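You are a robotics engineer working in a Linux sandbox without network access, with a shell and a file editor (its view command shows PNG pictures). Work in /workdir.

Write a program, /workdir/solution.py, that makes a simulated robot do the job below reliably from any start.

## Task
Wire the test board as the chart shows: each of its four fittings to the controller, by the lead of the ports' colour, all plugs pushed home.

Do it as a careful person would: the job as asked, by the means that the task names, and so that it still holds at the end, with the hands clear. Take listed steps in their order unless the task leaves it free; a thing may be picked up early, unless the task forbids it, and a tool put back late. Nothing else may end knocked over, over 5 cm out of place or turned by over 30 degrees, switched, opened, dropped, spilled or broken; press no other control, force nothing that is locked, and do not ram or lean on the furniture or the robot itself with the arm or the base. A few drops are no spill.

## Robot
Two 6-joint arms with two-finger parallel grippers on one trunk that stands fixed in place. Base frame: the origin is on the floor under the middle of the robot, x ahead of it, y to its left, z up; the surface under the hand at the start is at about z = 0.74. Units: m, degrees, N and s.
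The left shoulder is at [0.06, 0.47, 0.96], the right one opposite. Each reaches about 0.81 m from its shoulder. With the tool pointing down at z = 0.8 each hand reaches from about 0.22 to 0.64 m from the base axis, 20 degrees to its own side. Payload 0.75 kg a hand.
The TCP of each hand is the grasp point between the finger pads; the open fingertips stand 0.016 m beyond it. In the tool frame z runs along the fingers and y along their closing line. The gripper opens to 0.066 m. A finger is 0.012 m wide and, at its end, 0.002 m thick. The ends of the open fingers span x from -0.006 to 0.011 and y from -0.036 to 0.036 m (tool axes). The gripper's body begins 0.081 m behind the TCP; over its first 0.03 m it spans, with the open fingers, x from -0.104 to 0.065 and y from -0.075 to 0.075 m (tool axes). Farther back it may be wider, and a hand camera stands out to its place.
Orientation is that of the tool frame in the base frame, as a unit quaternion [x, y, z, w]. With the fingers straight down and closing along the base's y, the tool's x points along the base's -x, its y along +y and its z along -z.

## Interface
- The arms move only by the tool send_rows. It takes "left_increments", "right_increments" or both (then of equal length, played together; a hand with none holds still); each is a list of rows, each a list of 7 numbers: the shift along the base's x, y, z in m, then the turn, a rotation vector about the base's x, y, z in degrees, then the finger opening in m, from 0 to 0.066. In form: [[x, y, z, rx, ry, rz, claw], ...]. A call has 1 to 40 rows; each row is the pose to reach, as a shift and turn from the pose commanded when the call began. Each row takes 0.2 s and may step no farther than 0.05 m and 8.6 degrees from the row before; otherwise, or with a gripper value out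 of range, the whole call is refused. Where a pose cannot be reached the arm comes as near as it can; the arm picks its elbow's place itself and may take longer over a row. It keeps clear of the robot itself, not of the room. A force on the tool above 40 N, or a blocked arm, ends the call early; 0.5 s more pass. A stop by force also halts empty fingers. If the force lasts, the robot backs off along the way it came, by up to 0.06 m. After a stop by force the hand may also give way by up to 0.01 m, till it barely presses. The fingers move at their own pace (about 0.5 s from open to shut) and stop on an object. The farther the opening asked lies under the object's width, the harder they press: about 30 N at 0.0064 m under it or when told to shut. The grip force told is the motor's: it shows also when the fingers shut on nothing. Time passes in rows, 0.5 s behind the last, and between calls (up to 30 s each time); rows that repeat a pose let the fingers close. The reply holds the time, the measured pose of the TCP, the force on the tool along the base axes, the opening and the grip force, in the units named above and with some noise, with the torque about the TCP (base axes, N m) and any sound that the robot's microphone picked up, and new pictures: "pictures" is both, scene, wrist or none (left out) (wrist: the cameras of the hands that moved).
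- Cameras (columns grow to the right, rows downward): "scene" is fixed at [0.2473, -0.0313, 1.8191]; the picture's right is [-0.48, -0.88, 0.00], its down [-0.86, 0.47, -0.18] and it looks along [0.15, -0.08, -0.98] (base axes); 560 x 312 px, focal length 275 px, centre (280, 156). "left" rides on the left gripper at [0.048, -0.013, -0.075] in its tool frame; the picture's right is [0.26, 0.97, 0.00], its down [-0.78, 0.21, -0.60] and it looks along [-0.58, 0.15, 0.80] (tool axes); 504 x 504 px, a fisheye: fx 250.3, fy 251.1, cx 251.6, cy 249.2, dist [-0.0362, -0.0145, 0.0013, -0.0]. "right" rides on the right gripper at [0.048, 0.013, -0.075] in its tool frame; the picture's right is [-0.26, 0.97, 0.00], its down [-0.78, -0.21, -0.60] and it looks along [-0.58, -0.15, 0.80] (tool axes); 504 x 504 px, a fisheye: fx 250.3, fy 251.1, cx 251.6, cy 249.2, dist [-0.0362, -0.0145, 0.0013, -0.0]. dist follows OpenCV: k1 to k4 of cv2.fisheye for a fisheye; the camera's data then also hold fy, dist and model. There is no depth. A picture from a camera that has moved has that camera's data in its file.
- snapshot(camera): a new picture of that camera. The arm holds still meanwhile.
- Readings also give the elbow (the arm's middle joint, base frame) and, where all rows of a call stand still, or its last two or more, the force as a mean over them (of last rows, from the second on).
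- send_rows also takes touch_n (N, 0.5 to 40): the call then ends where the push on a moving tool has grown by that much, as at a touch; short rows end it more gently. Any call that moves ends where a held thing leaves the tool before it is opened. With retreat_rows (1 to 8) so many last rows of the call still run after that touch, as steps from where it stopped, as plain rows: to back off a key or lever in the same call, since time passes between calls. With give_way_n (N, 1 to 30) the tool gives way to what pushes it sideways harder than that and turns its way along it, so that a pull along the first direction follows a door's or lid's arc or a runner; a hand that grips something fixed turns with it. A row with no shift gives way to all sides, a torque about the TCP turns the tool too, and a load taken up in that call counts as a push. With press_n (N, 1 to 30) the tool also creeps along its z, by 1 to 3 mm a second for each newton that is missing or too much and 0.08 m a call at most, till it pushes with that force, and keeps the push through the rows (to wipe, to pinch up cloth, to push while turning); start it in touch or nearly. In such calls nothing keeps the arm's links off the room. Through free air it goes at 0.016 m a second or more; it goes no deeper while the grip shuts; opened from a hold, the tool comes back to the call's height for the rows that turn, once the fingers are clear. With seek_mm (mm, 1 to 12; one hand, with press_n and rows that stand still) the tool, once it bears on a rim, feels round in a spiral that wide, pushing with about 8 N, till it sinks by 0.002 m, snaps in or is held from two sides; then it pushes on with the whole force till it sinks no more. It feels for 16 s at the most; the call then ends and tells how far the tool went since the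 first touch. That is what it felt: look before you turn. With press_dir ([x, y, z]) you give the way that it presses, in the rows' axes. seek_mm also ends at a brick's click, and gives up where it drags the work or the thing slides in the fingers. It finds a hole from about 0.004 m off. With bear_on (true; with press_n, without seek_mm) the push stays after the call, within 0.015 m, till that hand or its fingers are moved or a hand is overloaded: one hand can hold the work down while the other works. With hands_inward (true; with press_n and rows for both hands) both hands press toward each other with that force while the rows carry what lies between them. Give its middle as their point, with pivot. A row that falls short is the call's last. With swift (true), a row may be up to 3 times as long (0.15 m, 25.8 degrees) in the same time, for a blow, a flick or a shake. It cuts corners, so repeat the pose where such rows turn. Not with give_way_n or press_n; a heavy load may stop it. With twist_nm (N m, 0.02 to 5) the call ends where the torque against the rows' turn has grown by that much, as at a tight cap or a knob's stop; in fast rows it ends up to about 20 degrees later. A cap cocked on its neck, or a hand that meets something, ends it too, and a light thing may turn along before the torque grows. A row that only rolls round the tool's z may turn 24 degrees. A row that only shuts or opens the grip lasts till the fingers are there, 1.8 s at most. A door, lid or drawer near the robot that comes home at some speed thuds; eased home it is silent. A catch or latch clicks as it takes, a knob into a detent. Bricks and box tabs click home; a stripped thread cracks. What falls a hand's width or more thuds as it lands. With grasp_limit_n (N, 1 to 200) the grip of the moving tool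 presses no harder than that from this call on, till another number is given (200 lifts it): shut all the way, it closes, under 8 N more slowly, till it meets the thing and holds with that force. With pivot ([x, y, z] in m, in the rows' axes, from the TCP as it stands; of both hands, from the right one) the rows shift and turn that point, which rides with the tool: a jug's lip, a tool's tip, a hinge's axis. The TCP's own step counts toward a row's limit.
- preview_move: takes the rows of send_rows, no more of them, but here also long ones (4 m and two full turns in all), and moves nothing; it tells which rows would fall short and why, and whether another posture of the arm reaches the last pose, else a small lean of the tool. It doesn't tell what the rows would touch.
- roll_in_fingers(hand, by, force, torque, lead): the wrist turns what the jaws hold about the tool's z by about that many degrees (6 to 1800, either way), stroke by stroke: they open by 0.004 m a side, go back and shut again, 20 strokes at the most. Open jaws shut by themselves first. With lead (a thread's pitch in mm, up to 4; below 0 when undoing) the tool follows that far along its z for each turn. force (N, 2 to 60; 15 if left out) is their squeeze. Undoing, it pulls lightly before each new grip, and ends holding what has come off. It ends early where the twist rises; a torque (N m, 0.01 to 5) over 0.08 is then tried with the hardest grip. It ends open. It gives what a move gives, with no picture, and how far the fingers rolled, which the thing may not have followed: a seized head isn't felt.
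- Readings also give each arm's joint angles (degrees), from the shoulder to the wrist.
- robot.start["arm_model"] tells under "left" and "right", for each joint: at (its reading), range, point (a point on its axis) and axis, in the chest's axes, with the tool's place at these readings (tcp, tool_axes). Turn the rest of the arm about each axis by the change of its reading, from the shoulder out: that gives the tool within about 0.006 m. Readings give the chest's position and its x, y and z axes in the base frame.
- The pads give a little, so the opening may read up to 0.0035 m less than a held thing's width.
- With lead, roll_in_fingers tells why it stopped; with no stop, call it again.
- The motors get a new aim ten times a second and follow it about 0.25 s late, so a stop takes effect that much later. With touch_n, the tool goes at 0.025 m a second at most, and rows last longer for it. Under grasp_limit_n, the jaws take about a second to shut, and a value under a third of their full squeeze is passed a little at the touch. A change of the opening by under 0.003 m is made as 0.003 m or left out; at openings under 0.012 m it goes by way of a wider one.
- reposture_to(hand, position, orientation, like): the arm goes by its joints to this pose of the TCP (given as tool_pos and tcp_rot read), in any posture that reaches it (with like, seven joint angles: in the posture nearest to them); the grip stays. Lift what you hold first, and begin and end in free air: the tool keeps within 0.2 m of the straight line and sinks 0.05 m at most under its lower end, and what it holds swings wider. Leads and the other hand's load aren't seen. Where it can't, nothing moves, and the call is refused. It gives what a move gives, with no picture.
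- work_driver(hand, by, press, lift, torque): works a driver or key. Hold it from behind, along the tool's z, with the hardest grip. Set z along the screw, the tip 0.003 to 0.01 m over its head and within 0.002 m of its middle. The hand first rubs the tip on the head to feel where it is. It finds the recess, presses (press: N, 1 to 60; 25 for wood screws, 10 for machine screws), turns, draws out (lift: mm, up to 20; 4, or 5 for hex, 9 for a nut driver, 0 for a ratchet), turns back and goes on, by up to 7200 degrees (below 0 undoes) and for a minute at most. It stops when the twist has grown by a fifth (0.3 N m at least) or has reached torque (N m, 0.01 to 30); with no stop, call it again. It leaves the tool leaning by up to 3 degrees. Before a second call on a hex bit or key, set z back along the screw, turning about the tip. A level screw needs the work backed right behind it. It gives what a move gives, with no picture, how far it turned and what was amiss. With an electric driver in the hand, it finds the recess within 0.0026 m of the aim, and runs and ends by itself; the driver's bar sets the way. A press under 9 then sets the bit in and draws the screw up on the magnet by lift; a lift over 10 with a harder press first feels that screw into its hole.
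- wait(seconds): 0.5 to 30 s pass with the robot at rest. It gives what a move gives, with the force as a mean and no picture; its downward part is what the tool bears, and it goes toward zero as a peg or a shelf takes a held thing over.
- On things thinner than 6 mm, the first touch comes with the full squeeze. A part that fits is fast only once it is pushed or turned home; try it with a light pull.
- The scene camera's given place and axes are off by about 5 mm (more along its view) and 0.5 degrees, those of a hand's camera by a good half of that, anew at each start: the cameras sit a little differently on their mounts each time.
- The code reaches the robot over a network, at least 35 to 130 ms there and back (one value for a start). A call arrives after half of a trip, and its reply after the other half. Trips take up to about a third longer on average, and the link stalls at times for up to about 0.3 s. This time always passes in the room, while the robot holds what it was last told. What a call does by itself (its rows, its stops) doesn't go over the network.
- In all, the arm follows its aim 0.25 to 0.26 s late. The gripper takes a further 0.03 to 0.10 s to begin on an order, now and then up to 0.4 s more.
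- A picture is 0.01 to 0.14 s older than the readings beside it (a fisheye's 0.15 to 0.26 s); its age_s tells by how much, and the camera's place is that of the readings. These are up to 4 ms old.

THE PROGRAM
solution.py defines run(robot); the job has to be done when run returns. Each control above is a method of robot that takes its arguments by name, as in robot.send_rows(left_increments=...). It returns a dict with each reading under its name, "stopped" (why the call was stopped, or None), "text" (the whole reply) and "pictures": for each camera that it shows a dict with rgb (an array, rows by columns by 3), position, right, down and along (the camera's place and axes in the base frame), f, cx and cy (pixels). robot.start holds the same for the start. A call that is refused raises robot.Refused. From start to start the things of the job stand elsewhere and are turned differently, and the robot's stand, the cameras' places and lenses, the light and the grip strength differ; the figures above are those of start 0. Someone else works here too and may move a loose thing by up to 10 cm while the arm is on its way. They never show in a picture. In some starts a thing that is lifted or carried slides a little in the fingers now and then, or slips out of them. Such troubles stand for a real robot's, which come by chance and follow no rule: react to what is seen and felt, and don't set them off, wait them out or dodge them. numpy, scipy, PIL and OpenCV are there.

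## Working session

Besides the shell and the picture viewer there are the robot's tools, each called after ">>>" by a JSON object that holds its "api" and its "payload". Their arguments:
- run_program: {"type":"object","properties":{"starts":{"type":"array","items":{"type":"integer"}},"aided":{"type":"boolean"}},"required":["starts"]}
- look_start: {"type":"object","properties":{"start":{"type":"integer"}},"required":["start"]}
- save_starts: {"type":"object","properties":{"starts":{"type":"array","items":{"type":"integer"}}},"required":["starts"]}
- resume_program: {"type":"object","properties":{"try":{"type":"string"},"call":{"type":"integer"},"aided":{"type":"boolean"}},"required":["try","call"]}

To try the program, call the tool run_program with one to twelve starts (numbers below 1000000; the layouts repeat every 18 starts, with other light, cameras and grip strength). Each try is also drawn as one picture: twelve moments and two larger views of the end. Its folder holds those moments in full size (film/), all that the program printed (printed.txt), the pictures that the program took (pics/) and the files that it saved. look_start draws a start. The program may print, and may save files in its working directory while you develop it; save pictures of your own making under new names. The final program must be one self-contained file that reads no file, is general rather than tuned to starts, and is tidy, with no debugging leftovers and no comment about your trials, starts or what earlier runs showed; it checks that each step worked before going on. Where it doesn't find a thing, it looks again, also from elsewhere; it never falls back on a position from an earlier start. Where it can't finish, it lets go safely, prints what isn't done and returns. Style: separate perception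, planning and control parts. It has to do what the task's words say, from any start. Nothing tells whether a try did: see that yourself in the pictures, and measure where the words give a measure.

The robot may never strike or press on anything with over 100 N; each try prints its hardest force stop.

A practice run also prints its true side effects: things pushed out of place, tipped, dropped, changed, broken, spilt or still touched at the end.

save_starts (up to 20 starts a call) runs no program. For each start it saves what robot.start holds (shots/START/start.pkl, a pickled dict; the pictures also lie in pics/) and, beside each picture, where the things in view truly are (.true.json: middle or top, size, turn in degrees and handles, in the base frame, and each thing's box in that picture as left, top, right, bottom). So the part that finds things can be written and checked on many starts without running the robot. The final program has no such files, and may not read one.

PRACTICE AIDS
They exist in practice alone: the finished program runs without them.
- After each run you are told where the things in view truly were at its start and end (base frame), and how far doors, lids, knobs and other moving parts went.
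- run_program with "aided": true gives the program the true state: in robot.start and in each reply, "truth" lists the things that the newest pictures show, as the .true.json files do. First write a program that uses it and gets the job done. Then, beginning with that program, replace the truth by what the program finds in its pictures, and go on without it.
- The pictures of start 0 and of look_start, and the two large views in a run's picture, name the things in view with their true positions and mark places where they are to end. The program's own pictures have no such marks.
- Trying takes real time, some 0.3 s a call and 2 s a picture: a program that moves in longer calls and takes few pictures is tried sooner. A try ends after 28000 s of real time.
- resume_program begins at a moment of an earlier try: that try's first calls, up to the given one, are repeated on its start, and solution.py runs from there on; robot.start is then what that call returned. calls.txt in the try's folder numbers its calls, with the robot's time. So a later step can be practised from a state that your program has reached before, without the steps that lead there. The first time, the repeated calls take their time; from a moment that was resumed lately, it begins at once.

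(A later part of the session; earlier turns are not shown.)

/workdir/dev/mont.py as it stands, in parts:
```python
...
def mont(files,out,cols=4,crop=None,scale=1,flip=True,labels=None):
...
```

>>> {"api": "run_program", "payload": {"starts": [1,7,12,4], "aided": true}}

```text
start 1: the program ran to its end; ended at 99 s after 84 calls; force stops 0; side effects: none; picture: runs/010_start1/film.png
truly, at the start (base frame, m): red lead middle [0.36, 0.094, 0.743]; red plug middle [0.472, 0.132, 0.747], turned -86.0 degrees; red plug middle [0.476, 0.072, 0.747], turned -86.0 degrees; yellow lead middle [0.352, 0.202, 0.743]; yellow plug middle [0.442, 0.279, 0.747], turned -64.0 degrees; yellow plug middle [0.468, 0.225, 0.747], turned -64.0 degrees; blue lead middle [0.387, -0.114, 0.743]; blue plug middle [0.496, -0.16, 0.747], turned -98.0 degrees; blue plug middle [0.505, -0.101, 0.747], turned -98.0 degrees; green lead middle [0.297, -0.018, 0.743]; green plug middle [0.416, -0.019, 0.747], turned -76.0 degrees; green plug middle [0.402, 0.039, 0.747], turned -76.0 degrees; wiring chart middle [0.766, -0.047, 0.873], turned -88.0 degrees
truly, at the end (base frame, m): red lead middle [0.36, 0.094, 0.743]; red plug middle [0.472, 0.132, 0.747], turned -86.0 degrees; red plug middle [0.476, 0.072, 0.747], turned -86.0 degrees; yellow lead middle [0.352, 0.202, 0.743]; yellow plug middle [0.442, 0.279, 0.747], turned -64.0 degrees; yellow plug middle [0.468, 0.225, 0.747], turned -64.0 degrees; blue lead middle [0.387, -0.114, 0.743]; blue plug middle [0.505, -0.101, 0.747], turned -98.0 degrees; green lead middle [0.297, -0.018, 0.743]; green plug middle [0.416, -0.019, 0.747], turned -76.0 degrees; green plug middle [0.402, 0.039, 0.747],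 turned -76.0 degrees
truly, parts that move: brown box lid flap turns from 90 (shut) to 0 (open) degrees: 0 at the start, 0 to 0 on the way, 0 at the end

start 7: the program ran to its end; ended at 93 s after 84 calls; force stops 0; side effects: none; picture: runs/010_start7/film.png
truly, at the start (base frame, m): red lead middle [0.289, 0.185, 0.743]; red plug middle [0.406, 0.204, 0.747], turned -95.0 degrees; red plug middle [0.4, 0.144, 0.747], turned -95.0 degrees; yellow lead middle [0.32, 0.422, 0.743]; yellow plug middle [0.438, 0.41, 0.747], turned -111.0 degrees; yellow plug middle [0.417, 0.354, 0.747], turned -111.0 degrees; blue lead middle [0.302, -0.129, 0.743]; blue plug middle [0.399, -0.198, 0.747], turned -111.0 degrees; blue plug middle [0.421, -0.142, 0.747], turned -111.0 degrees; green lead middle [0.302, 0.028, 0.743]; green plug middle [0.409, -0.023, 0.747], turned -101.0 degrees; green plug middle [0.421, 0.036, 0.747], turned -101.0 degrees; wiring chart middle [0.72, 0.17, 0.873], turned -94.0 degrees
truly, at the end (base frame, m): red lead middle [0.289, 0.185, 0.743]; red plug middle [0.406, 0.204, 0.747], turned -95.0 degrees; red plug middle [0.4, 0.144, 0.747], turned -95.0 degrees; yellow lead middle [0.32, 0.422, 0.743]; yellow plug middle [0.438, 0.41, 0.747], turned -111.0 degrees; yellow plug middle [0.417, 0.354, 0.747], turned -111.0 degrees; blue lead middle [0.302, -0.129, 0.743]; blue plug middle [0.399, -0.198, 0.747], turned -111.0 degrees; blue plug middle [0.421, -0.142, 0.747], turned -111.0 degrees; green lead middle [0.302, 0.028, 0.743]; green plug middle [0.409, -0.023, 0.747], turned -101.0 degrees; green plug middle [0.421, 0.036, 0.747], turned -101.0 degrees
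truly, parts that move: brown box lid flap turns from 90 (shut) to 0 (open) degrees: 0 at the start, 0 to 0 on the way, 0 at the end

start 12: the program ran to its end; ended at 94 s after 84 calls; force stops 0; side effects: none; picture: runs/010_start12/film.png
truly, at the start (base frame, m): red lead middle [0.269, -0.034, 0.743]; red plug middle [0.352, 0.051, 0.747], turned -59.0 degrees; red plug middle [0.383, -0.001, 0.747], turned -59.0 degrees; yellow lead middle [0.282, 0.26, 0.743]; yellow plug middle [0.393, 0.218, 0.747], turned -125.0 degrees; yellow plug middle [0.359, 0.169, 0.747], turned -125.0 degrees; blue lead middle [0.337, -0.303, 0.743]; blue plug middle [0.453, -0.277, 0.747], turned -63.0 degrees; blue plug middle [0.426, -0.223, 0.747], turned -63.0 degrees; green lead middle [0.323, -0.109, 0.743]; green plug middle [0.435, -0.148, 0.747], turned -95.0 degrees; green plug middle [0.439, -0.089, 0.747], turned -95.0 degrees
truly, at the end (base frame, m): red lead middle [0.269, -0.034, 0.743]; red plug middle [0.352, 0.051, 0.747], turned -59.0 degrees; red plug middle [0.383, -0.001, 0.747], turned -59.0 degrees; yellow lead middle [0.282, 0.26, 0.743]; yellow plug middle [0.393, 0.218, 0.747], turned -125.0 degrees; yellow plug middle [0.359, 0.169, 0.747], turned -125.0 degrees; blue lead middle [0.337, -0.303, 0.743]; blue plug middle [0.453, -0.277, 0.747], turned -63.0 degrees; blue plug middle [0.426, -0.223, 0.747], turned -63.0 degrees; green lead middle [0.323, -0.109, 0.743]; green plug middle [0.435, -0.148, 0.747], turned -95.0 degrees; green plug middle [0.439, -0.089, 0.747], turned -95.0 degrees; brown box lid flap middle [0.375, 0.533, 0.741], turned to 0.0 degrees (shut 90.0, open 0.0); brown box lid middle [0.375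, 0.634, 0.741], turned to 0.0 degrees (shut 90.0, open 0.0)
truly, parts that move: brown box lid flap turns from 90 (shut) to 0 (open) degrees: 0 at the start, 0 to 0 on the way, 0 at the end; brown box lid turns from 90 (shut) to 0 (open) degrees: 0 at the start, 0 to 0 on the way, 0 at the end; brown box right lid wing turns from 90 (shut) to 0 (open) degrees: 0 at the start, 0 to 0 on the way, 0 at the end; brown box left lid wing turns from 90 (shut) to 0 (open) degrees: 0 at the start, 0 to 0 on the way, 0 at the end

start 4: the program ran to its end; ended at 98 s after 84 calls; force stops 0; side effects: none; picture: runs/010_start4/film.png
truly, at the start (base frame, m): red lead middle [0.344, 0.084, 0.743]; red plug middle [0.433, 0.161, 0.747], turned -64.0 degrees; red plug middle [0.46, 0.107, 0.747], turned -64.0 degrees; yellow lead middle [0.283, 0.256, 0.743]; yellow plug middle [0.401, 0.273, 0.747], turned -96.0 degrees; yellow plug middle [0.394, 0.213, 0.747], turned -96.0 degrees; blue lead middle [0.319, -0.255, 0.743]; blue plug middle [0.431, -0.215, 0.747], turned -56.0 degrees; blue plug middle [0.397, -0.165, 0.747], turned -56.0 degrees; green lead middle [0.343, -0.062, 0.743]; green plug middle [0.454, -0.021, 0.747], turned -55.0 degrees; green plug middle [0.419, 0.028, 0.747], turned -55.0 degrees
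truly, at the end (base frame, m): red lead middle [0.344, 0.084, 0.743]; red plug middle [0.433, 0.161, 0.747], turned -64.0 degrees; red plug middle [0.46, 0.107, 0.747], turned -64.0 degrees; yellow lead middle [0.283, 0.256, 0.743]; yellow plug middle [0.401, 0.273, 0.747], turned -96.0 degrees; yellow plug middle [0.394, 0.213, 0.747], turned -96.0 degrees; blue lead middle [0.319, -0.255, 0.743]; blue plug middle [0.431, -0.215, 0.747], turned -56.0 degrees; blue plug middle [0.397, -0.165, 0.747], turned -56.0 degrees; green lead middle [0.343, -0.062, 0.743]; green plug middle [0.454, -0.021, 0.747], turned -55.0 degrees; green plug middle [0.419, 0.028, 0.747], turned -55.0 degrees; brown box lid flap middle [0.375, 0.583, 0.741], turned to 0.0 degrees (shut 90.0, open 0.0)
truly, parts that move: brown box lid flap turns from 90 (shut) to 0 (open) degrees: 0 at the start, 0 to 0 on the way, 0 at the end; brown box lid turns from 90 (shut) to 0 (open) degrees: 0 at the start, 0 to 0 on the way, 0 at the end; brown box left lid wing turns from 90 (shut) to 0 (open) degrees: 0 at the start, 0 to 0 on the way, 0 at the end; brown box right lid wing turns from 90 (shut) to 0 (open) degrees: 0 at the start, 0 to 0 on the way, 0 at the end
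```

```bash
cd /workdir; ls; ls dev runs; wc -l dev/*.py; cat dev/base0.py dev/vis0.py dev/kin0.py
```

```text
dev
pics
runs
shots
solution.py
start0
tmp
dev:
base0.py
base1.py
base2.py
kin0.py
mont.py
t1.py
t2.py
t3.py
t4.py
t5.py
t6.py
t7.py
t8.py
vis0.py

runs:
002_start1
003_start0
004_start0
005_start0
006_start0
007_start0
008_start0
009_start0
010_start1
010_start12
010_start4
010_start7
   32 dev/base0.py
   33 dev/base1.py
   72 dev/base2.py
   23 dev/kin0.py
   15 dev/mont.py
   70 dev/t1.py
   14 dev/t2.py
   22 dev/t3.py
   31 dev/t4.py
   21 dev/t5.py
   17 dev/t6.py
   30 dev/t7.py
   26 dev/t8.py
   74 dev/vis0.py
  480 total
import numpy as np, pickle, time
from scipy.spatial.transform import Rotation as Rot
np.set_printoptions(precision=4, suppress=True, linewidth=200)
DOWN = np.array([[-1.,0,0],[0,1,0],[0,0,-1]])
def ori(yaw,pitch,roll=0):
    return (Rot.from_euler('z',yaw,degrees=True)*Rot.from_euler('x',roll,degrees=True)*Rot.from_euler('y',-pitch,degrees=True)).as_matrix()@DOWN
LOG=[]
class Arm:
    def __init__(s,robot,side):
        s.robot=robot; s.side=side; s.read(robot.start); s.cp=s.p.copy(); s.cR=s.R.copy(); s.w=s.width
    def read(s,r):
        s.last=r
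        s.p=np.array(r[s.side+'_tool_pos']); s.R=Rot.from_quat(r[s.side+'_tcp_rot']).as_matrix(); s.width=r[s.side+'_width']
        s.f=np.array(r[s.side+'_wrist_force']); s.q=np.array(r[s.side+'_joint angles'])
    def go(s,p=None,R=None,w=None,step=0.03,hold=1,tag='',**kw):
        p=s.cp if p is None else np.array(p,float); R=s.cR if R is None else R; w=s.w if w is None else w
        d=p-s.cp; rv=Rot.from_matrix(R@s.cR.T).as_rotvec(degrees=True)
        n=int(max(1,np.ceil(np.linalg.norm(d)/step),np.ceil(np.linalg.norm(rv)/7)))
        rows=[list(d*k/n)+list(rv*k/n)+[w] for k in range(1,n+1)]
        rows+=[rows[-1]]*hold
        r=s.robot.send_rows(**{s.side+'_increments':[[float(x) for x in a] for a in rows]},**kw)
        s.cp,s.cR,s.w=p,R,w
        s.read(r)
        print(tag,s.side,'t',r['time_s'],'cmd',p,'err',(s.p-p)*1000,Rot.from_matrix(s.R@R.T).as_rotvec(degrees=True).round(1),'f',s.f,'w',s.width,r[s.side+'_grasp_force'],'q',s.q,r['stopped'])
        LOG.append(dict(tag=tag,side=s.side,cp=p,cR=R,r=r))
        return r
    def snap(s,tag='',cam=None):
        r=s.robot.snapshot(camera=cam or s.side)
        LOG.append(dict(tag=tag,side=s.side,cp=s.cp,cR=s.cR,r=r))
        return r
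def save():
    pickle.dump(LOG,open('log.pkl','wb'))
import numpy as np, cv2, pickle, json
from scipy.spatial.transform import Rotation as Rot
from scipy.optimize import least_squares
from scipy import ndimage as ndi
np.set_printoptions(precision=4, suppress=True, linewidth=200)
class Cam:
    def __init__(s,p):
        s.rgb=p['rgb']; s.pos=np.array(p['position'],float)
        M=np.array([p['right'],p['down'],p['along']],float).T
        u,_,vt=np.linalg.svd(M); s.R=u@vt
        s.f=np.array([p['f'],p.get('fy',p['f'])]); s.c=np.array([p['cx'],p['cy']]); s.k=np.array(p['dist']) if 'dist' in p else None
    def proj_c(s,X):
        X=np.asarray(X,float)
        if s.k is None: return X[...,:2]/X[...,2:]*s.f+s.c
        r=np.maximum(np.hypot(X[...,0],X[...,1]),1e-12); t=np.arctan2(r,X[...,2]); t2=t*t;k=s.k
        td=t*(1+t2*(k[0]+t2*(k[1]+t2*(k[2]+t2*k[3]))))
        return X[...,:2]*(td/r)[...,None]*s.f+s.c
    def proj(s,X): return s.proj_c((np.asarray(X)-s.pos)@s.R)
    def ray_c(s,uv):
        m=(np.asarray(uv,float)-s.c)/s.f
        if s.k is None:
            d=np.concatenate([m,np.ones(m.shape[:-1]+(1,))],-1); return d/np.linalg.norm(d,axis=-1,keepdims=True)
        td=np.maximum(np.linalg.norm(m,axis=-1),1e-12); t=td.copy();k=s.k
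        for _ in range(8):
            t2=t*t; t=td/(1+t2*(k[0]+t2*(k[1]+t2*(k[2]+t2*k[3]))))
        return np.concatenate([m*(np.sin(t)/td)[...,None],np.cos(t)[...,None]],-1)
    def ray(s,uv): return s.ray_c(uv)@s.R.T
    def hit(s,uv,z):
        d=s.ray(uv); return s.pos+d*((z-s.pos[2])/d[...,2])[...,None]
def loadpic(path):
    p=json.load(open(path[:-4]+'.json')); p['rgb']=cv2.imread(path)[:,:,::-1].copy(); return p
HUES={'red':0,'yellow':49,'green':147,'blue':219}
def chroma(rgb,col):
    r,g,b=[rgb[...,i].astype(np.float32) for i in range(3)]
    return {'red':r-(g+b)/2,'yellow':(r+g)/2-b,'green':g-r,'blue':b-r}[col]
def colmask(rgb,col):
    hsv=cv2.cvtColor(cv2.GaussianBlur(rgb,(0,0),0.8).astype(np.float32)/255,cv2.COLOR_RGB2HSV)
    dh=np.abs((hsv[...,0]-HUES[col]+180)%360-180)
    tol={'red':14,'yellow':12,'green':22,'blue':14}[col]
    sm={'red':0.38,'yellow':0.48,'green':0.33,'blue':0.42}[col]
    return (dh<tol)&(hsv[...,1]>sm)&(hsv[...,1]*hsv[...,2]>0.08)
def refine(ch,pts,nrm,w=3.0):
    t=np.arange(-w,w+0.01,0.25)
    P=pts[:,None]+t[None,:,None]*nrm[:,None]
    v=ndi.map_coordinates(ch,[P[...,1],P[...,0]],order=1,mode='nearest')
    hi=v[:,:4].mean(1); lo=v[:,-4:].mean(1)
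    s=np.clip((v-lo[:,None])/np.maximum(hi-lo,1e-3)[:,None],0,1)
    off=-w+(s[:,1:]+s[:,:-1]).sum(1)/2*0.25
    return pts+off[:,None]*nrm,hi,lo
def outline(ch,mask):
    cs,_=cv2.findContours(mask.astype(np.uint8),cv2.RETR_EXTERNAL,cv2.CHAIN_APPROX_NONE)
    c=max(cs,key=len)[:,0].astype(float)
    s=ndi.gaussian_filter1d(c,1.5,axis=0,mode='wrap'); t=np.roll(s,-1,0)-np.roll(s,1,0); t/=np.maximum(np.linalg.norm(t,axis=1,keepdims=True),1e-9)
    n=np.c_[-t[:,1],t[:,0]]
    if np.sum((s-s.mean(0))*n)<0: n=-n
    p=s+0.5*n
    for _ in range(2): p,hi,lo=refine(ch,p,n,2.5)
    return p,n,hi,lo
SG=np.array([[a,b,c] for a in(-1,1) for b in(-1,1) for c in(-1,1)],float)
ED=np.array([(i,j) for i in range(8) for j in range(i) if np.sum(SG[i]!=SG[j])==1])
def boxdist(d,c,A,half,r):
    """signed distance of rays d (from origin) to rounded box with centre c, axes cols A"""
    h=np.asarray(half)-r
    dl=d@A; cl=c@A
    s=np.full(len(d),-1.)
    for i in range(3):
        n=np.cross(dl,np.eye(3)[i]); n/=np.maximum(np.linalg.norm(n,axis=1,keepdims=True),1e-9)
        s=np.maximum(s,np.abs(n@cl)-np.abs(n)@h)
    V=cl+SG*h
    P=V[None]-(dl@V.T)[...,None]*dl[:,None]
    a=P[:,ED[:,0]]; e=P[:,ED[:,1]]-a
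    t=np.clip(-(a*e).sum(-1)/np.maximum((e*e).sum(-1),1e-14),0,1)
    o=np.linalg.norm(a+t[...,None]*e,axis=-1).min(1)
    return np.where(s<0,s,o)-r
import numpy as np
from scipy.spatial.transform import Rotation as Rot
class Kin:
    def __init__(s,start,side):
        m=start['arm_model'][side]; J=[0,1,3,4,5,6]; s.J=J
        C=np.array(start['chest axes']).T; o=np.array(start['chest position'])
        s.at=np.array(m['at'])[J]; s.rng=np.array(m['range'])[J]
        s.pt=np.array(m['point'])[J]@C.T+o; s.ax=np.array(m['axis'])[J]@C.T; s.ax/=np.linalg.norm(s.ax,axis=1,keepdims=True)
        s.tcp=C@np.array(m['tcp'])+o; u,_,vt=np.linalg.svd(C@np.array(m['tool_axes']).T); s.R0=u@vt
    def fk(s,q):
        R=np.eye(3);t=np.zeros(3);A=[];P=[]
        for a,p,d in zip(s.ax,s.pt,np.radians(q-s.at)):
            A.append(R@a);P.append(R@p+t)
            r=Rot.from_rotvec(a*d).as_matrix(); t=t+R@(p-r@p); R=R@r
        p=R@s.tcp+t; A=np.array(A);P=np.array(P)
        return p,R@s.R0,np.vstack([np.cross(A,p-P).T,A.T])
    def ik(s,p,R,q):
        q=np.array(q,float)
        for _ in range(30):
            p1,R1,J=s.fk(q); e=np.r_[p-p1,Rot.from_matrix(R@R1.T).as_rotvec()]
            if np.abs(e).max()<1e-6: break
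            d=np.linalg.solve(J.T@J+1e-6*np.eye(6),J.T@e); d*=min(1,0.4/np.abs(d).max()); q=np.clip(q+np.degrees(d),s.rng[:,0],s.rng[:,1])
        return q,np.abs(e).max()
```

```bash
cd /workdir; cat dev/base2.py; cat dev/mont.py; tail -80 solution.py
```

```text
class Arm3:
    HALF=np.array([0.3,0.72,0.5,0.17,0.15,0.2])
    def __init__(s,robot,side):
        s.robot=robot; s.side=side; s.k=Kin(robot.start,side); s.read(robot.start); s.z=np.zeros(6); s.w=s.width
    def read(s,r):
        s.last=r
        s.p=np.array(r[s.side+'_tool_pos']); s.R=Rot.from_quat(r[s.side+'_tcp_rot']).as_matrix(); s.width=r[s.side+'_width']
        s.f=np.array(r[s.side+'_wrist_force']); q=np.array(r[s.side+'_joint angles'])[s.k.J]
        p1,R1,J=s.k.fk(q); Jp=J[:3]*np.pi/180; s.q=q+Jp.T@np.linalg.solve(Jp@Jp.T+np.eye(3)*(0.0001/0.03)**2,s.p-p1)
        s.R=s.k.fk(s.q)[1]
    def raw(s,rows,tag='',**kw):
        p0=s.p
        r=s.robot.send_rows(**{s.side+'_increments':[[float(x) for x in a] for a in rows]},**kw); s.read(r)
        LOG.append(dict(tag=tag,side=s.side,r=r)); return r
    def push(s,d,n=2,hold=1,tag='push',**kw):
        p0=s.p; rows=[list(np.array(d)*k/n)+[0,0,0,s.w] for k in range(1,n+1)]; r=s.raw(rows+[rows[-1]]*hold,tag,**kw)
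        extra={k:v for k,v in r.items() if not k.startswith(('left','right','chest')) and k not in('text','truth','pictures','time_s') and v is not None}
        print(tag,r['time_s'],'moved',((s.p-p0)*1000).round(1),'p',s.p,'f',s.f,'w',s.width,extra); return r
    def go(s,p,R,w=None,step=0.03,hold=1,tag='go',free=True,quiet=False,force=None,**kw):
        p=np.array(p,float); s.w=s.w if w is None else w
        q=s.q; qt,_=s.k.ik(p,R,q); d=qt-q
        sg=np.clip(d/0.06,-1,1); zt=s.HALF*sg+(1-np.abs(sg))*s.z*0.5
        if force is not None:
            J=s.k.fk(qt)[2]; dq=np.degrees(np.linalg.solve(J,np.r_[force/np.linalg.norm(force)*0.002,0,0,0]))
            zt=s.HALF*np.clip(dq/0.06,-1,1)+np.degrees(J[:3].T@force/np.array([80,80,80,50,80,50.]))
        p0,R0,_=s.k.fk(q+s.z); p1,R1,_=s.k.fk(qt+zt)
        dp=p1-p0; rv=Rot.from_matrix(R1@R0.T).as_rotvec(degrees=True)
        n=int(max(2,np.ceil(np.linalg.norm(dp)/step),np.ceil(np.linalg.norm(rv)/7)))
        rows=[list(dp*k/n)+list(rv*k/n)+[s.w] for k in range(1,n+1)]
        r=s.raw(rows+[rows[-1]]*hold,tag,**kw)
        z=qt+zt-s.q; mv=s.q-q
        if free:
            z=np.where(np.abs(mv)>0.2,0.3*z+0.7*s.HALF*np.sign(mv),z); z=np.clip(z,-1.2*s.HALF,1.2*s.HALF)
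        s.z=z
        if not quiet: print(tag,r['time_s'],'err',((s.p-p)*1000).round(1),Rot.from_matrix(s.R@R.T).as_rotvec(degrees=True).round(1),'dq',(s.q-qt).round(2),'f',s.f,'w',s.width,r['stopped'])
        return r
    def fine(s,p,R,n=4,tol=0.0006,**kw):
        for i in range(n):
            s.go(p,R,quiet=True,**kw)
            if np.linalg.norm(s.p-p)<tol: break
        print('fine',i,((s.p-p)*1000).round(1),Rot.from_matrix(s.R@R.T).as_rotvec(degrees=True).round(1),s.f)
    def snap(s,tag='',cam=None):
        r=s.robot.snapshot(camera=cam or s.side)
        LOG.append(dict(tag=tag,side=s.side,r=r,p=s.p,R=s.R)); return r
def tr(r,name,near):
    t=min((t for t in r['truth'] if t['name']==name),key=lambda t:np.linalg.norm(np.array(t['centre'])-near)); return t['centre'],t['yaw'],t['tilt'],t['foot_top_z']
def ring_fit(c,col,guess,yaw=0,rad=0.011):
    ch=cv2.GaussianBlur(chroma(c.rgb,col),(0,0),0.5)
    n=np.array([np.cos(np.radians(yaw)),np.sin(np.radians(yaw)),0]); u=np.array([-n[1],n[0],0]); v=np.array([0,0,1.])
    g=np.arange(-60,61)*0.0004; U,V=np.meshgrid(g,g); uv=c.proj(guess+U[...,None]*u+V[...,None]*v)
    im=ndi.map_coordinates(ch,[uv[...,1],uv[...,0]],order=1); rr=np.hypot(U,V)[25:-25,25:-25]
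    T=((rr>0.0042)&(rr<0.0105))*1.; T/=T.sum(); h=(rr<0.003)*1.; o=((rr>0.012)&(rr<0.014))*1.; T=T-h/h.sum()*0.7-o/o.sum()*0.3
    sc=cv2.matchTemplate(np.clip(im,0,80).astype(np.float32),T.astype(np.float32),cv2.TM_CCORR); j,i=np.unravel_index(sc.argmax(),sc.shape)
    X=guess+g[i+35]*u+g[j+35]*v
    a=np.radians(np.arange(0,360,4)); e=np.cos(a)[:,None]*u+np.sin(a)[:,None]*v
    for it in range(3):
        p=c.proj(X+e*rad); nr=c.proj(X+e*rad*1.05)-p; nr/=np.linalg.norm(nr,axis=1,keepdims=True)
        p,hi,lo=refine(ch,p,nr,3.0); ok=(hi>0.6*np.percentile(hi,60))&(lo<0.3*hi); d=c.ray(p[ok])
        def res(x):
            x=x/1000; P=c.pos+d*(((x-c.pos)@n)/(d@n))[:,None]; return (np.linalg.norm(P-x,axis=1)-rad)/np.linalg.norm(x-c.pos)*250
        s=least_squares(res,X*1000,loss='cauchy',f_scale=0.3); X=s.x/1000
    print('ring',s.x,ok.mean(),np.median(np.abs(s.fun))); return X
def grab(L,col,P,yaw,pitch=30):
    O=ori(yaw,pitch)
    L.go(P+[-0.02,0,0.07],O,w=0.04)
    P,yaw=plug_fit(Cam(L.snap('hover')['pictures'][L.side]),col,P,yaw); O=ori(yaw,pitch)
    L.fine(P-O[:,2]*0.012+[0,0,0.015],O,w=0.03)
    P,yaw=plug_fit(Cam(L.snap('hover')['pictures'][L.side]),col,P,yaw); O=ori(yaw,pitch)
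    L.go(P-O[:,2]*0.012+[0,0,0.000],O,free=False,step=0.004,tag='down')
    L.snap('low')
    L.w=0; L.push([0,0,0],1,3,tag='grip'); L.snap('grip')
    L.go(L.p+[-0.02,0,0.04],O,tag='lift'); r=L.snap('lift'); print(tr(r,col+' plug',L.p),L.p)
import cv2,numpy as np,sys
def mont(files,out,cols=4,crop=None,scale=1,flip=True,labels=None):
    ims=[]
    for k,f in enumerate(files):
        im=cv2.imread(f) if isinstance(f,str) else f
        if flip and im.shape[0]==im.shape[1]==504: im=im[::-1,::-1]
        if crop: im=im[crop[1]:crop[3],crop[0]:crop[2]]
        im=cv2.resize(im,None,fx=scale,fy=scale,interpolation=cv2.INTER_CUBIC if scale>1 else cv2.INTER_AREA)
        lab=labels[k] if labels else (f.split('/')[-1][:-4] if isinstance(f,str) else '')
        cv2.putText(im,lab,(3,14),0,0.45,(0,255,255),1)
        ims.append(im)
    h=max(i.shape[0] for i in ims); w=max(i.shape[1] for i in ims)
    ims=[cv2.copyMakeBorder(i,0,h-i.shape[0],0,w-i.shape[1],0) for i in ims]
    while len(ims)%cols: ims.append(np.zeros_like(ims[0]))
    cv2.imwrite(out,np.vstack([np.hstack(ims[i:i+cols]) for i in range(0,len(ims),cols)]))
        p0=s.p
        r=s.robot.send_rows(**{s.side+'_increments':[[float(x) for x in a] for a in rows]},**kw); s.read(r)
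        LOG.append(dict(tag=tag,side=s.side,r=r)); return r
    def push(s,d,n=2,hold=1,tag='push',**kw):
        p0=s.p; rows=[list(np.array(d)*k/n)+[0,0,0,s.w] for k in range(1,n+1)]; r=s.raw(rows+[rows[-1]]*hold,tag,**kw)
        extra={k:v for k,v in r.items() if not k.startswith(('left','right','chest')) and k not in('text','truth','pictures','time_s') and v is not None}
        print(tag,r['time_s'],'moved',((s.p-p0)*1000).round(1),'p',s.p,'f',s.f,'w',s.width,extra); return r
    def go(s,p,R,w=None,step=0.03,hold=1,tag='go',free=True,quiet=False,force=None,**kw):
        p=np.array(p,float); s.w=s.w if w is None else w
        q=s.q; qt,_=s.k.ik(p,R,q); d=qt-q
        sg=np.clip(d/0.06,-1,1); zt=s.HALF*sg+(1-np.abs(sg))*s.z*0.5
        if force is not None:
            J=s.k.fk(qt)[2]; dq=np.degrees(np.linalg.solve(J,np.r_[force/np.linalg.norm(force)*0.002,0,0,0]))
            zt=s.HALF*np.clip(dq/0.06,-1,1)+np.degrees(J[:3].T@force/np.array([80,80,80,50,80,50.]))
        p0,R0,_=s.k.fk(q+s.z); p1,R1,_=s.k.fk(qt+zt)
        dp=p1-p0; rv=Rot.from_matrix(R1@R0.T).as_rotvec(degrees=True)
        n=int(max(2,np.ceil(np.linalg.norm(dp)/step),np.ceil(np.linalg.norm(rv)/7)))
        rows=[list(dp*k/n)+list(rv*k/n)+[s.w] for k in range(1,n+1)]
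        r=s.raw(rows+[rows[-1]]*hold,tag,**kw)
        z=qt+zt-s.q; mv=s.q-q
        if free:
            z=np.where(np.abs(mv)>0.2,0.3*z+0.7*s.HALF*np.sign(mv),z); z=np.clip(z,-1.2*s.HALF,1.2*s.HALF)
        s.z=z
        if not quiet: print(tag,r['time_s'],'err',((s.p-p)*1000).round(1),Rot.from_matrix(s.R@R.T).as_rotvec(degrees=True).round(1),'dq',(s.q-qt).round(2),'f',s.f,'w',s.width,r['stopped'])
        return r
    def fine(s,p,R,n=4,tol=0.0006,**kw):
        for i in range(n):
            s.go(p,R,quiet=True,**kw)
            if np.linalg.norm(s.p-p)<tol: break
        print('fine',i,((s.p-p)*1000).round(1),Rot.from_matrix(s.R@R.T).as_rotvec(degrees=True).round(1),s.f)
    def snap(s,tag='',cam=None):
        r=s.robot.snapshot(camera=cam or s.side)
        LOG.append(dict(tag=tag,side=s.side,r=r,p=s.p,R=s.R)); return r
def tr(r,name,near):
    t=min((t for t in r['truth'] if t['name']==name),key=lambda t:np.linalg.norm(np.array(t['centre'])-near)); return t['centre'],t['yaw'],t['tilt'],t['foot_top_z']
def ring_fit(c,col,guess,yaw=0,rad=0.011):
    ch=cv2.GaussianBlur(chroma(c.rgb,col),(0,0),0.5)
    n=np.array([np.cos(np.radians(yaw)),np.sin(np.radians(yaw)),0]); u=np.array([-n[1],n[0],0]); v=np.array([0,0,1.])
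    g=np.arange(-60,61)*0.0004; U,V=np.meshgrid(g,g); uv=c.proj(guess+U[...,None]*u+V[...,None]*v)
    im=ndi.map_coordinates(ch,[uv[...,1],uv[...,0]],order=1); rr=np.hypot(U,V)[25:-25,25:-25]
    T=((rr>0.0042)&(rr<0.0105))*1.; T/=T.sum(); h=(rr<0.003)*1.; o=((rr>0.012)&(rr<0.014))*1.; T=T-h/h.sum()*0.7-o/o.sum()*0.3
    sc=cv2.matchTemplate(np.clip(im,0,80).astype(np.float32),T.astype(np.float32),cv2.TM_CCORR); j,i=np.unravel_index(sc.argmax(),sc.shape)
    X=guess+g[i+35]*u+g[j+35]*v
    a=np.radians(np.arange(0,360,4)); e=np.cos(a)[:,None]*u+np.sin(a)[:,None]*v
    for it in range(3):
        p=c.proj(X+e*rad); nr=c.proj(X+e*rad*1.05)-p; nr/=np.linalg.norm(nr,axis=1,keepdims=True)
        p,hi,lo=refine(ch,p,nr,3.0); ok=(hi>0.6*np.percentile(hi,60))&(lo<0.3*hi); d=c.ray(p[ok])
        def res(x):
            x=x/1000; P=c.pos+d*(((x-c.pos)@n)/(d@n))[:,None]; return (np.linalg.norm(P-x,axis=1)-rad)/np.linalg.norm(x-c.pos)*250
        s=least_squares(res,X*1000,loss='cauchy',f_scale=0.3); X=s.x/1000
    print('ring',s.x,ok.mean(),np.median(np.abs(s.fun))); return X
def grab(L,col,P,yaw,pitch=30):
    O=ori(yaw,pitch)
    L.go(P+[-0.02,0,0.07],O,w=0.04)
    P,yaw=plug_fit(Cam(L.snap('hover')['pictures'][L.side]),col,P,yaw); O=ori(yaw,pitch)
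    L.fine(P-O[:,2]*0.012+[0,0,0.015],O,w=0.03)
    P,yaw=plug_fit(Cam(L.snap('hover')['pictures'][L.side]),col,P,yaw); O=ori(yaw,pitch)
    L.go(P-O[:,2]*0.012+[0,0,0.000],O,free=False,step=0.004,tag='down')
    L.snap('low')
    L.w=0; L.push([0,0,0],1,3,tag='grip'); L.snap('grip')
    L.go(L.p+[-0.02,0,0.04],O,tag='lift'); r=L.snap('lift'); print(tr(r,col+' plug',L.p),L.p)
def run(robot):
    import io,contextlib
    A={s:Arm3(robot,s) for s in('left','right')}
    LOG.append(dict(tag='start',r=robot.start))
    rng=np.random.default_rng(1)
    T=[t for t in robot.start['truth'] if 'plug' in t['name']]
    x0=np.mean([t['centre'][0] for t in T])
    for side,sg in(('left',1),('right',-1)):
        a=A[side]; o=A['right' if sg>0 else 'left']
        o.go([0.30,-sg*0.3,1.0],ori(0,10),quiet=True)
        n=0
        while n<20:
            z=[0.97,0.92,0.87,0.83,0.80][n//4]
            p=np.array([min(x0,0.44)+rng.uniform(-0.06,0.0),sg*rng.uniform(0.0,0.33),z]); O=ori(rng.uniform(-35,35),rng.uniform(15,40),rng.uniform(-10,10))
            q,e=a.k.ik(p,O,a.q)
            if e>1e-4 or q[1]>58 or q[2]<45 or q[4]<15: continue
            a.go(p,O,hold=2,quiet=True); a.snap('view'); n+=1
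        a.go([0.30,sg*0.3,1.0],ori(0,10),quiet=True)
    save()
```

```bash
cd /workdir; cat > dev/m1.py <<'E'
import sys; sys.path.insert(0,'dev')
from mont import *
import glob
f=sorted(glob.glob('runs/010_start7/pics/*.png')); print(len(f), f[:5])
f=[x for x in f if '000' not in x]
mont(f[0:40:2][:20],'tmp/m.png',cols=5,scale=0.6)
E
python3 dev/m1.py; python3 -c "
import pickle
L=pickle.load(open('runs/010_start7/log.pkl','rb'))
r=L[0]['r']
for t in r['truth']: print(t)
print(r.keys())
print(r['arm_model'])
"
```

```text
43 ['runs/010_start7/pics/000_left.png', 'runs/010_start7/pics/000_right.png', 'runs/010_start7/pics/000_scene.png', 'runs/010_start7/pics/004_left.png', 'runs/010_start7/pics/006_left.png']
{'name': 'red lead', 'centre': [0.289, 0.185, 0.743], 'corners': [[0.216, 0.169, 0.742], [0.377, 0.147, 0.747], [0.383, 0.206, 0.747], [0.229, 0.219, 0.742]], 'top_z': 0.747}
{'name': 'red plug', 'centre': [0.406, 0.204, 0.747], 'size': [0.014, 0.014, 0.05], 'yaw': -95.0, 'tilt': 90, 'foot_top_z': [0.74, 0.754]}
{'name': 'red plug', 'centre': [0.4, 0.144, 0.747], 'size': [0.014, 0.014, 0.05], 'yaw': -95.0, 'tilt': 90, 'foot_top_z': [0.74, 0.754]}
{'name': 'yellow lead', 'centre': [0.32, 0.422, 0.743], 'corners': [[0.246, 0.426, 0.742], [0.395, 0.362, 0.747], [0.416, 0.418, 0.747], [0.262, 0.468, 0.742]], 'top_z': 0.747}
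{'name': 'yellow plug', 'centre': [0.438, 0.41, 0.747], 'size': [0.014, 0.014, 0.05], 'yaw': -111.0, 'tilt': 90, 'foot_top_z': [0.74, 0.754]}
{'name': 'yellow plug', 'centre': [0.417, 0.354, 0.747], 'size': [0.014, 0.014, 0.05], 'yaw': -111.0, 'tilt': 90, 'foot_top_z': [0.74, 0.754]}
{'name': 'blue lead', 'centre': [0.302, -0.129, 0.743], 'corners': [[0.226, -0.125, 0.742], [0.377, -0.189, 0.747], [0.399, -0.133, 0.747], [0.245, -0.084, 0.742]], 'top_z': 0.747}
{'name': 'blue plug', 'centre': [0.399, -0.198, 0.747], 'size': [0.014, 0.014, 0.05], 'yaw': -111.0, 'tilt': 90, 'foot_top_z': [0.74, 0.754]}
{'name': 'blue plug', 'centre': [0.421, -0.142, 0.747], 'size': [0.014, 0.014, 0.05], 'yaw': -111.0, 'tilt': 90, 'foot_top_z': [0.74, 0.754]}
{'name': 'green lead', 'centre': [0.302, 0.028, 0.743], 'corners': [[0.23, 0.021, 0.742], [0.386, -0.018, 0.747], [0.398, 0.04, 0.747], [0.236, 0.058, 0.742]], 'top_z': 0.747}
{'name': 'green plug', 'centre': [0.409, -0.023, 0.747], 'size': [0.014, 0.014, 0.05], 'yaw': -101.0, 'tilt': 90, 'foot_top_z': [0.74, 0.754]}
{'name': 'green plug', 'centre': [0.421, 0.036, 0.747], 'size': [0.014, 0.014, 0.05], 'yaw': -101.0, 'tilt': 90, 'foot_top_z': [0.74, 0.754]}
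{'name': 'wiring chart', 'centre': [0.72, 0.17, 0.873], 'size': [0.42, 0.193, 0.265], 'yaw': -94.0, 'tilt': 0, 'foot_top_z': [0.74, 1.005]}
dict_keys(['stopped', 'text', 'time_s', 'left_tool_pos', 'left_tcp_rot', 'left_wrist_force', 'left_moment', 'left_width', 'left_grasp_force', 'left_joint angles', 'left_elbow', 'right_tool_pos', 'right_tcp_rot', 'right_wrist_force', 'right_moment', 'right_width', 'right_grasp_force', 'right_joint angles', 'right_elbow', 'chest position', 'chest axes', 'truth', 'pictures', 'arm_model'])
{'left': {'at': [33.5, -1.85, 0.0, 84.92, 0.02, 98.11, 33.5], 'range': [[-175.0, 175.0], [-104.0, 70.0], [0.0, 0.0], [2.0, 178.0], [-175.0, 175.0], [-105.0, 126.0], [-175.0, 175.0]], 'point': [[0.06, 0.47, -0.048], [0.06, 0.47, 0.0], [0.06, 0.47, 0.0], [0.1016, 0.4425, 0.3018], [0.2671, 0.3329, 0.3259], [0.3499, 0.2781, 0.3379], [0.3481, 0.2793, 0.2332]], 'axis': [[0.0, 0.0, -1.0], [0.552, 0.8339, 0.0], [0.0, 0.0, 0.0], [0.552, 0.8339, 0.0], [-0.8278, 0.548, -0.1205], [0.552, 0.8338, -0.0003], [0.0175, -0.0112, 0.9998]], 'slides': [False, False, False, False, False, False, False], 'tcp': [0.3465, 0.2803, 0.1382], 'tool_axes': [[-0.9999, -0.0007, 0.0167], [-0.0005, 0.9999, 0.0112], [-0.0167, 0.0112, -0.9998]]}, 'right': {'at': [56.74, 38.88, 0.0, 46.85, 0.08, 95.77, 56.16], 'range': [[-175.0, 175.0], [-104.0, 70.0], [0.0, 0.0], [2.0, 178.0], [-175.0, 175.0], [-105.0, 126.0], [-175.0, 175.0]], 'point': [[0.06, -0.47, -0.0481], [0.06, -0.47, 0.0], [0.06, -0.47, 0.0], [0.1887, -0.2738, 0.1962], [0.2981, -0.107, 0.211], [0.3528, -0.0236, 0.2185], [0.3511, -0.0258, 0.1138]], 'axis': [[0.0, 0.0, 1.0], [-0.8362, 0.5484, 0.0], [0.0, 0.0, 0.0], [-0.8362, 0.5484, 0.0], [0.5469, 0.8339, 0.0744], [-0.8362, 0.5484, 0.0015], [-0.0156, -0.0211, -0.9997]], 'slides': [False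, False, False, False, False, False, False], 'tcp': [0.3497, -0.0278, 0.0188], 'tool_axes': [[-0.9998, -0.0093, 0.015], [-0.0096, 0.9997, -0.021], [-0.0148, -0.0211, -0.9997]]}}
```

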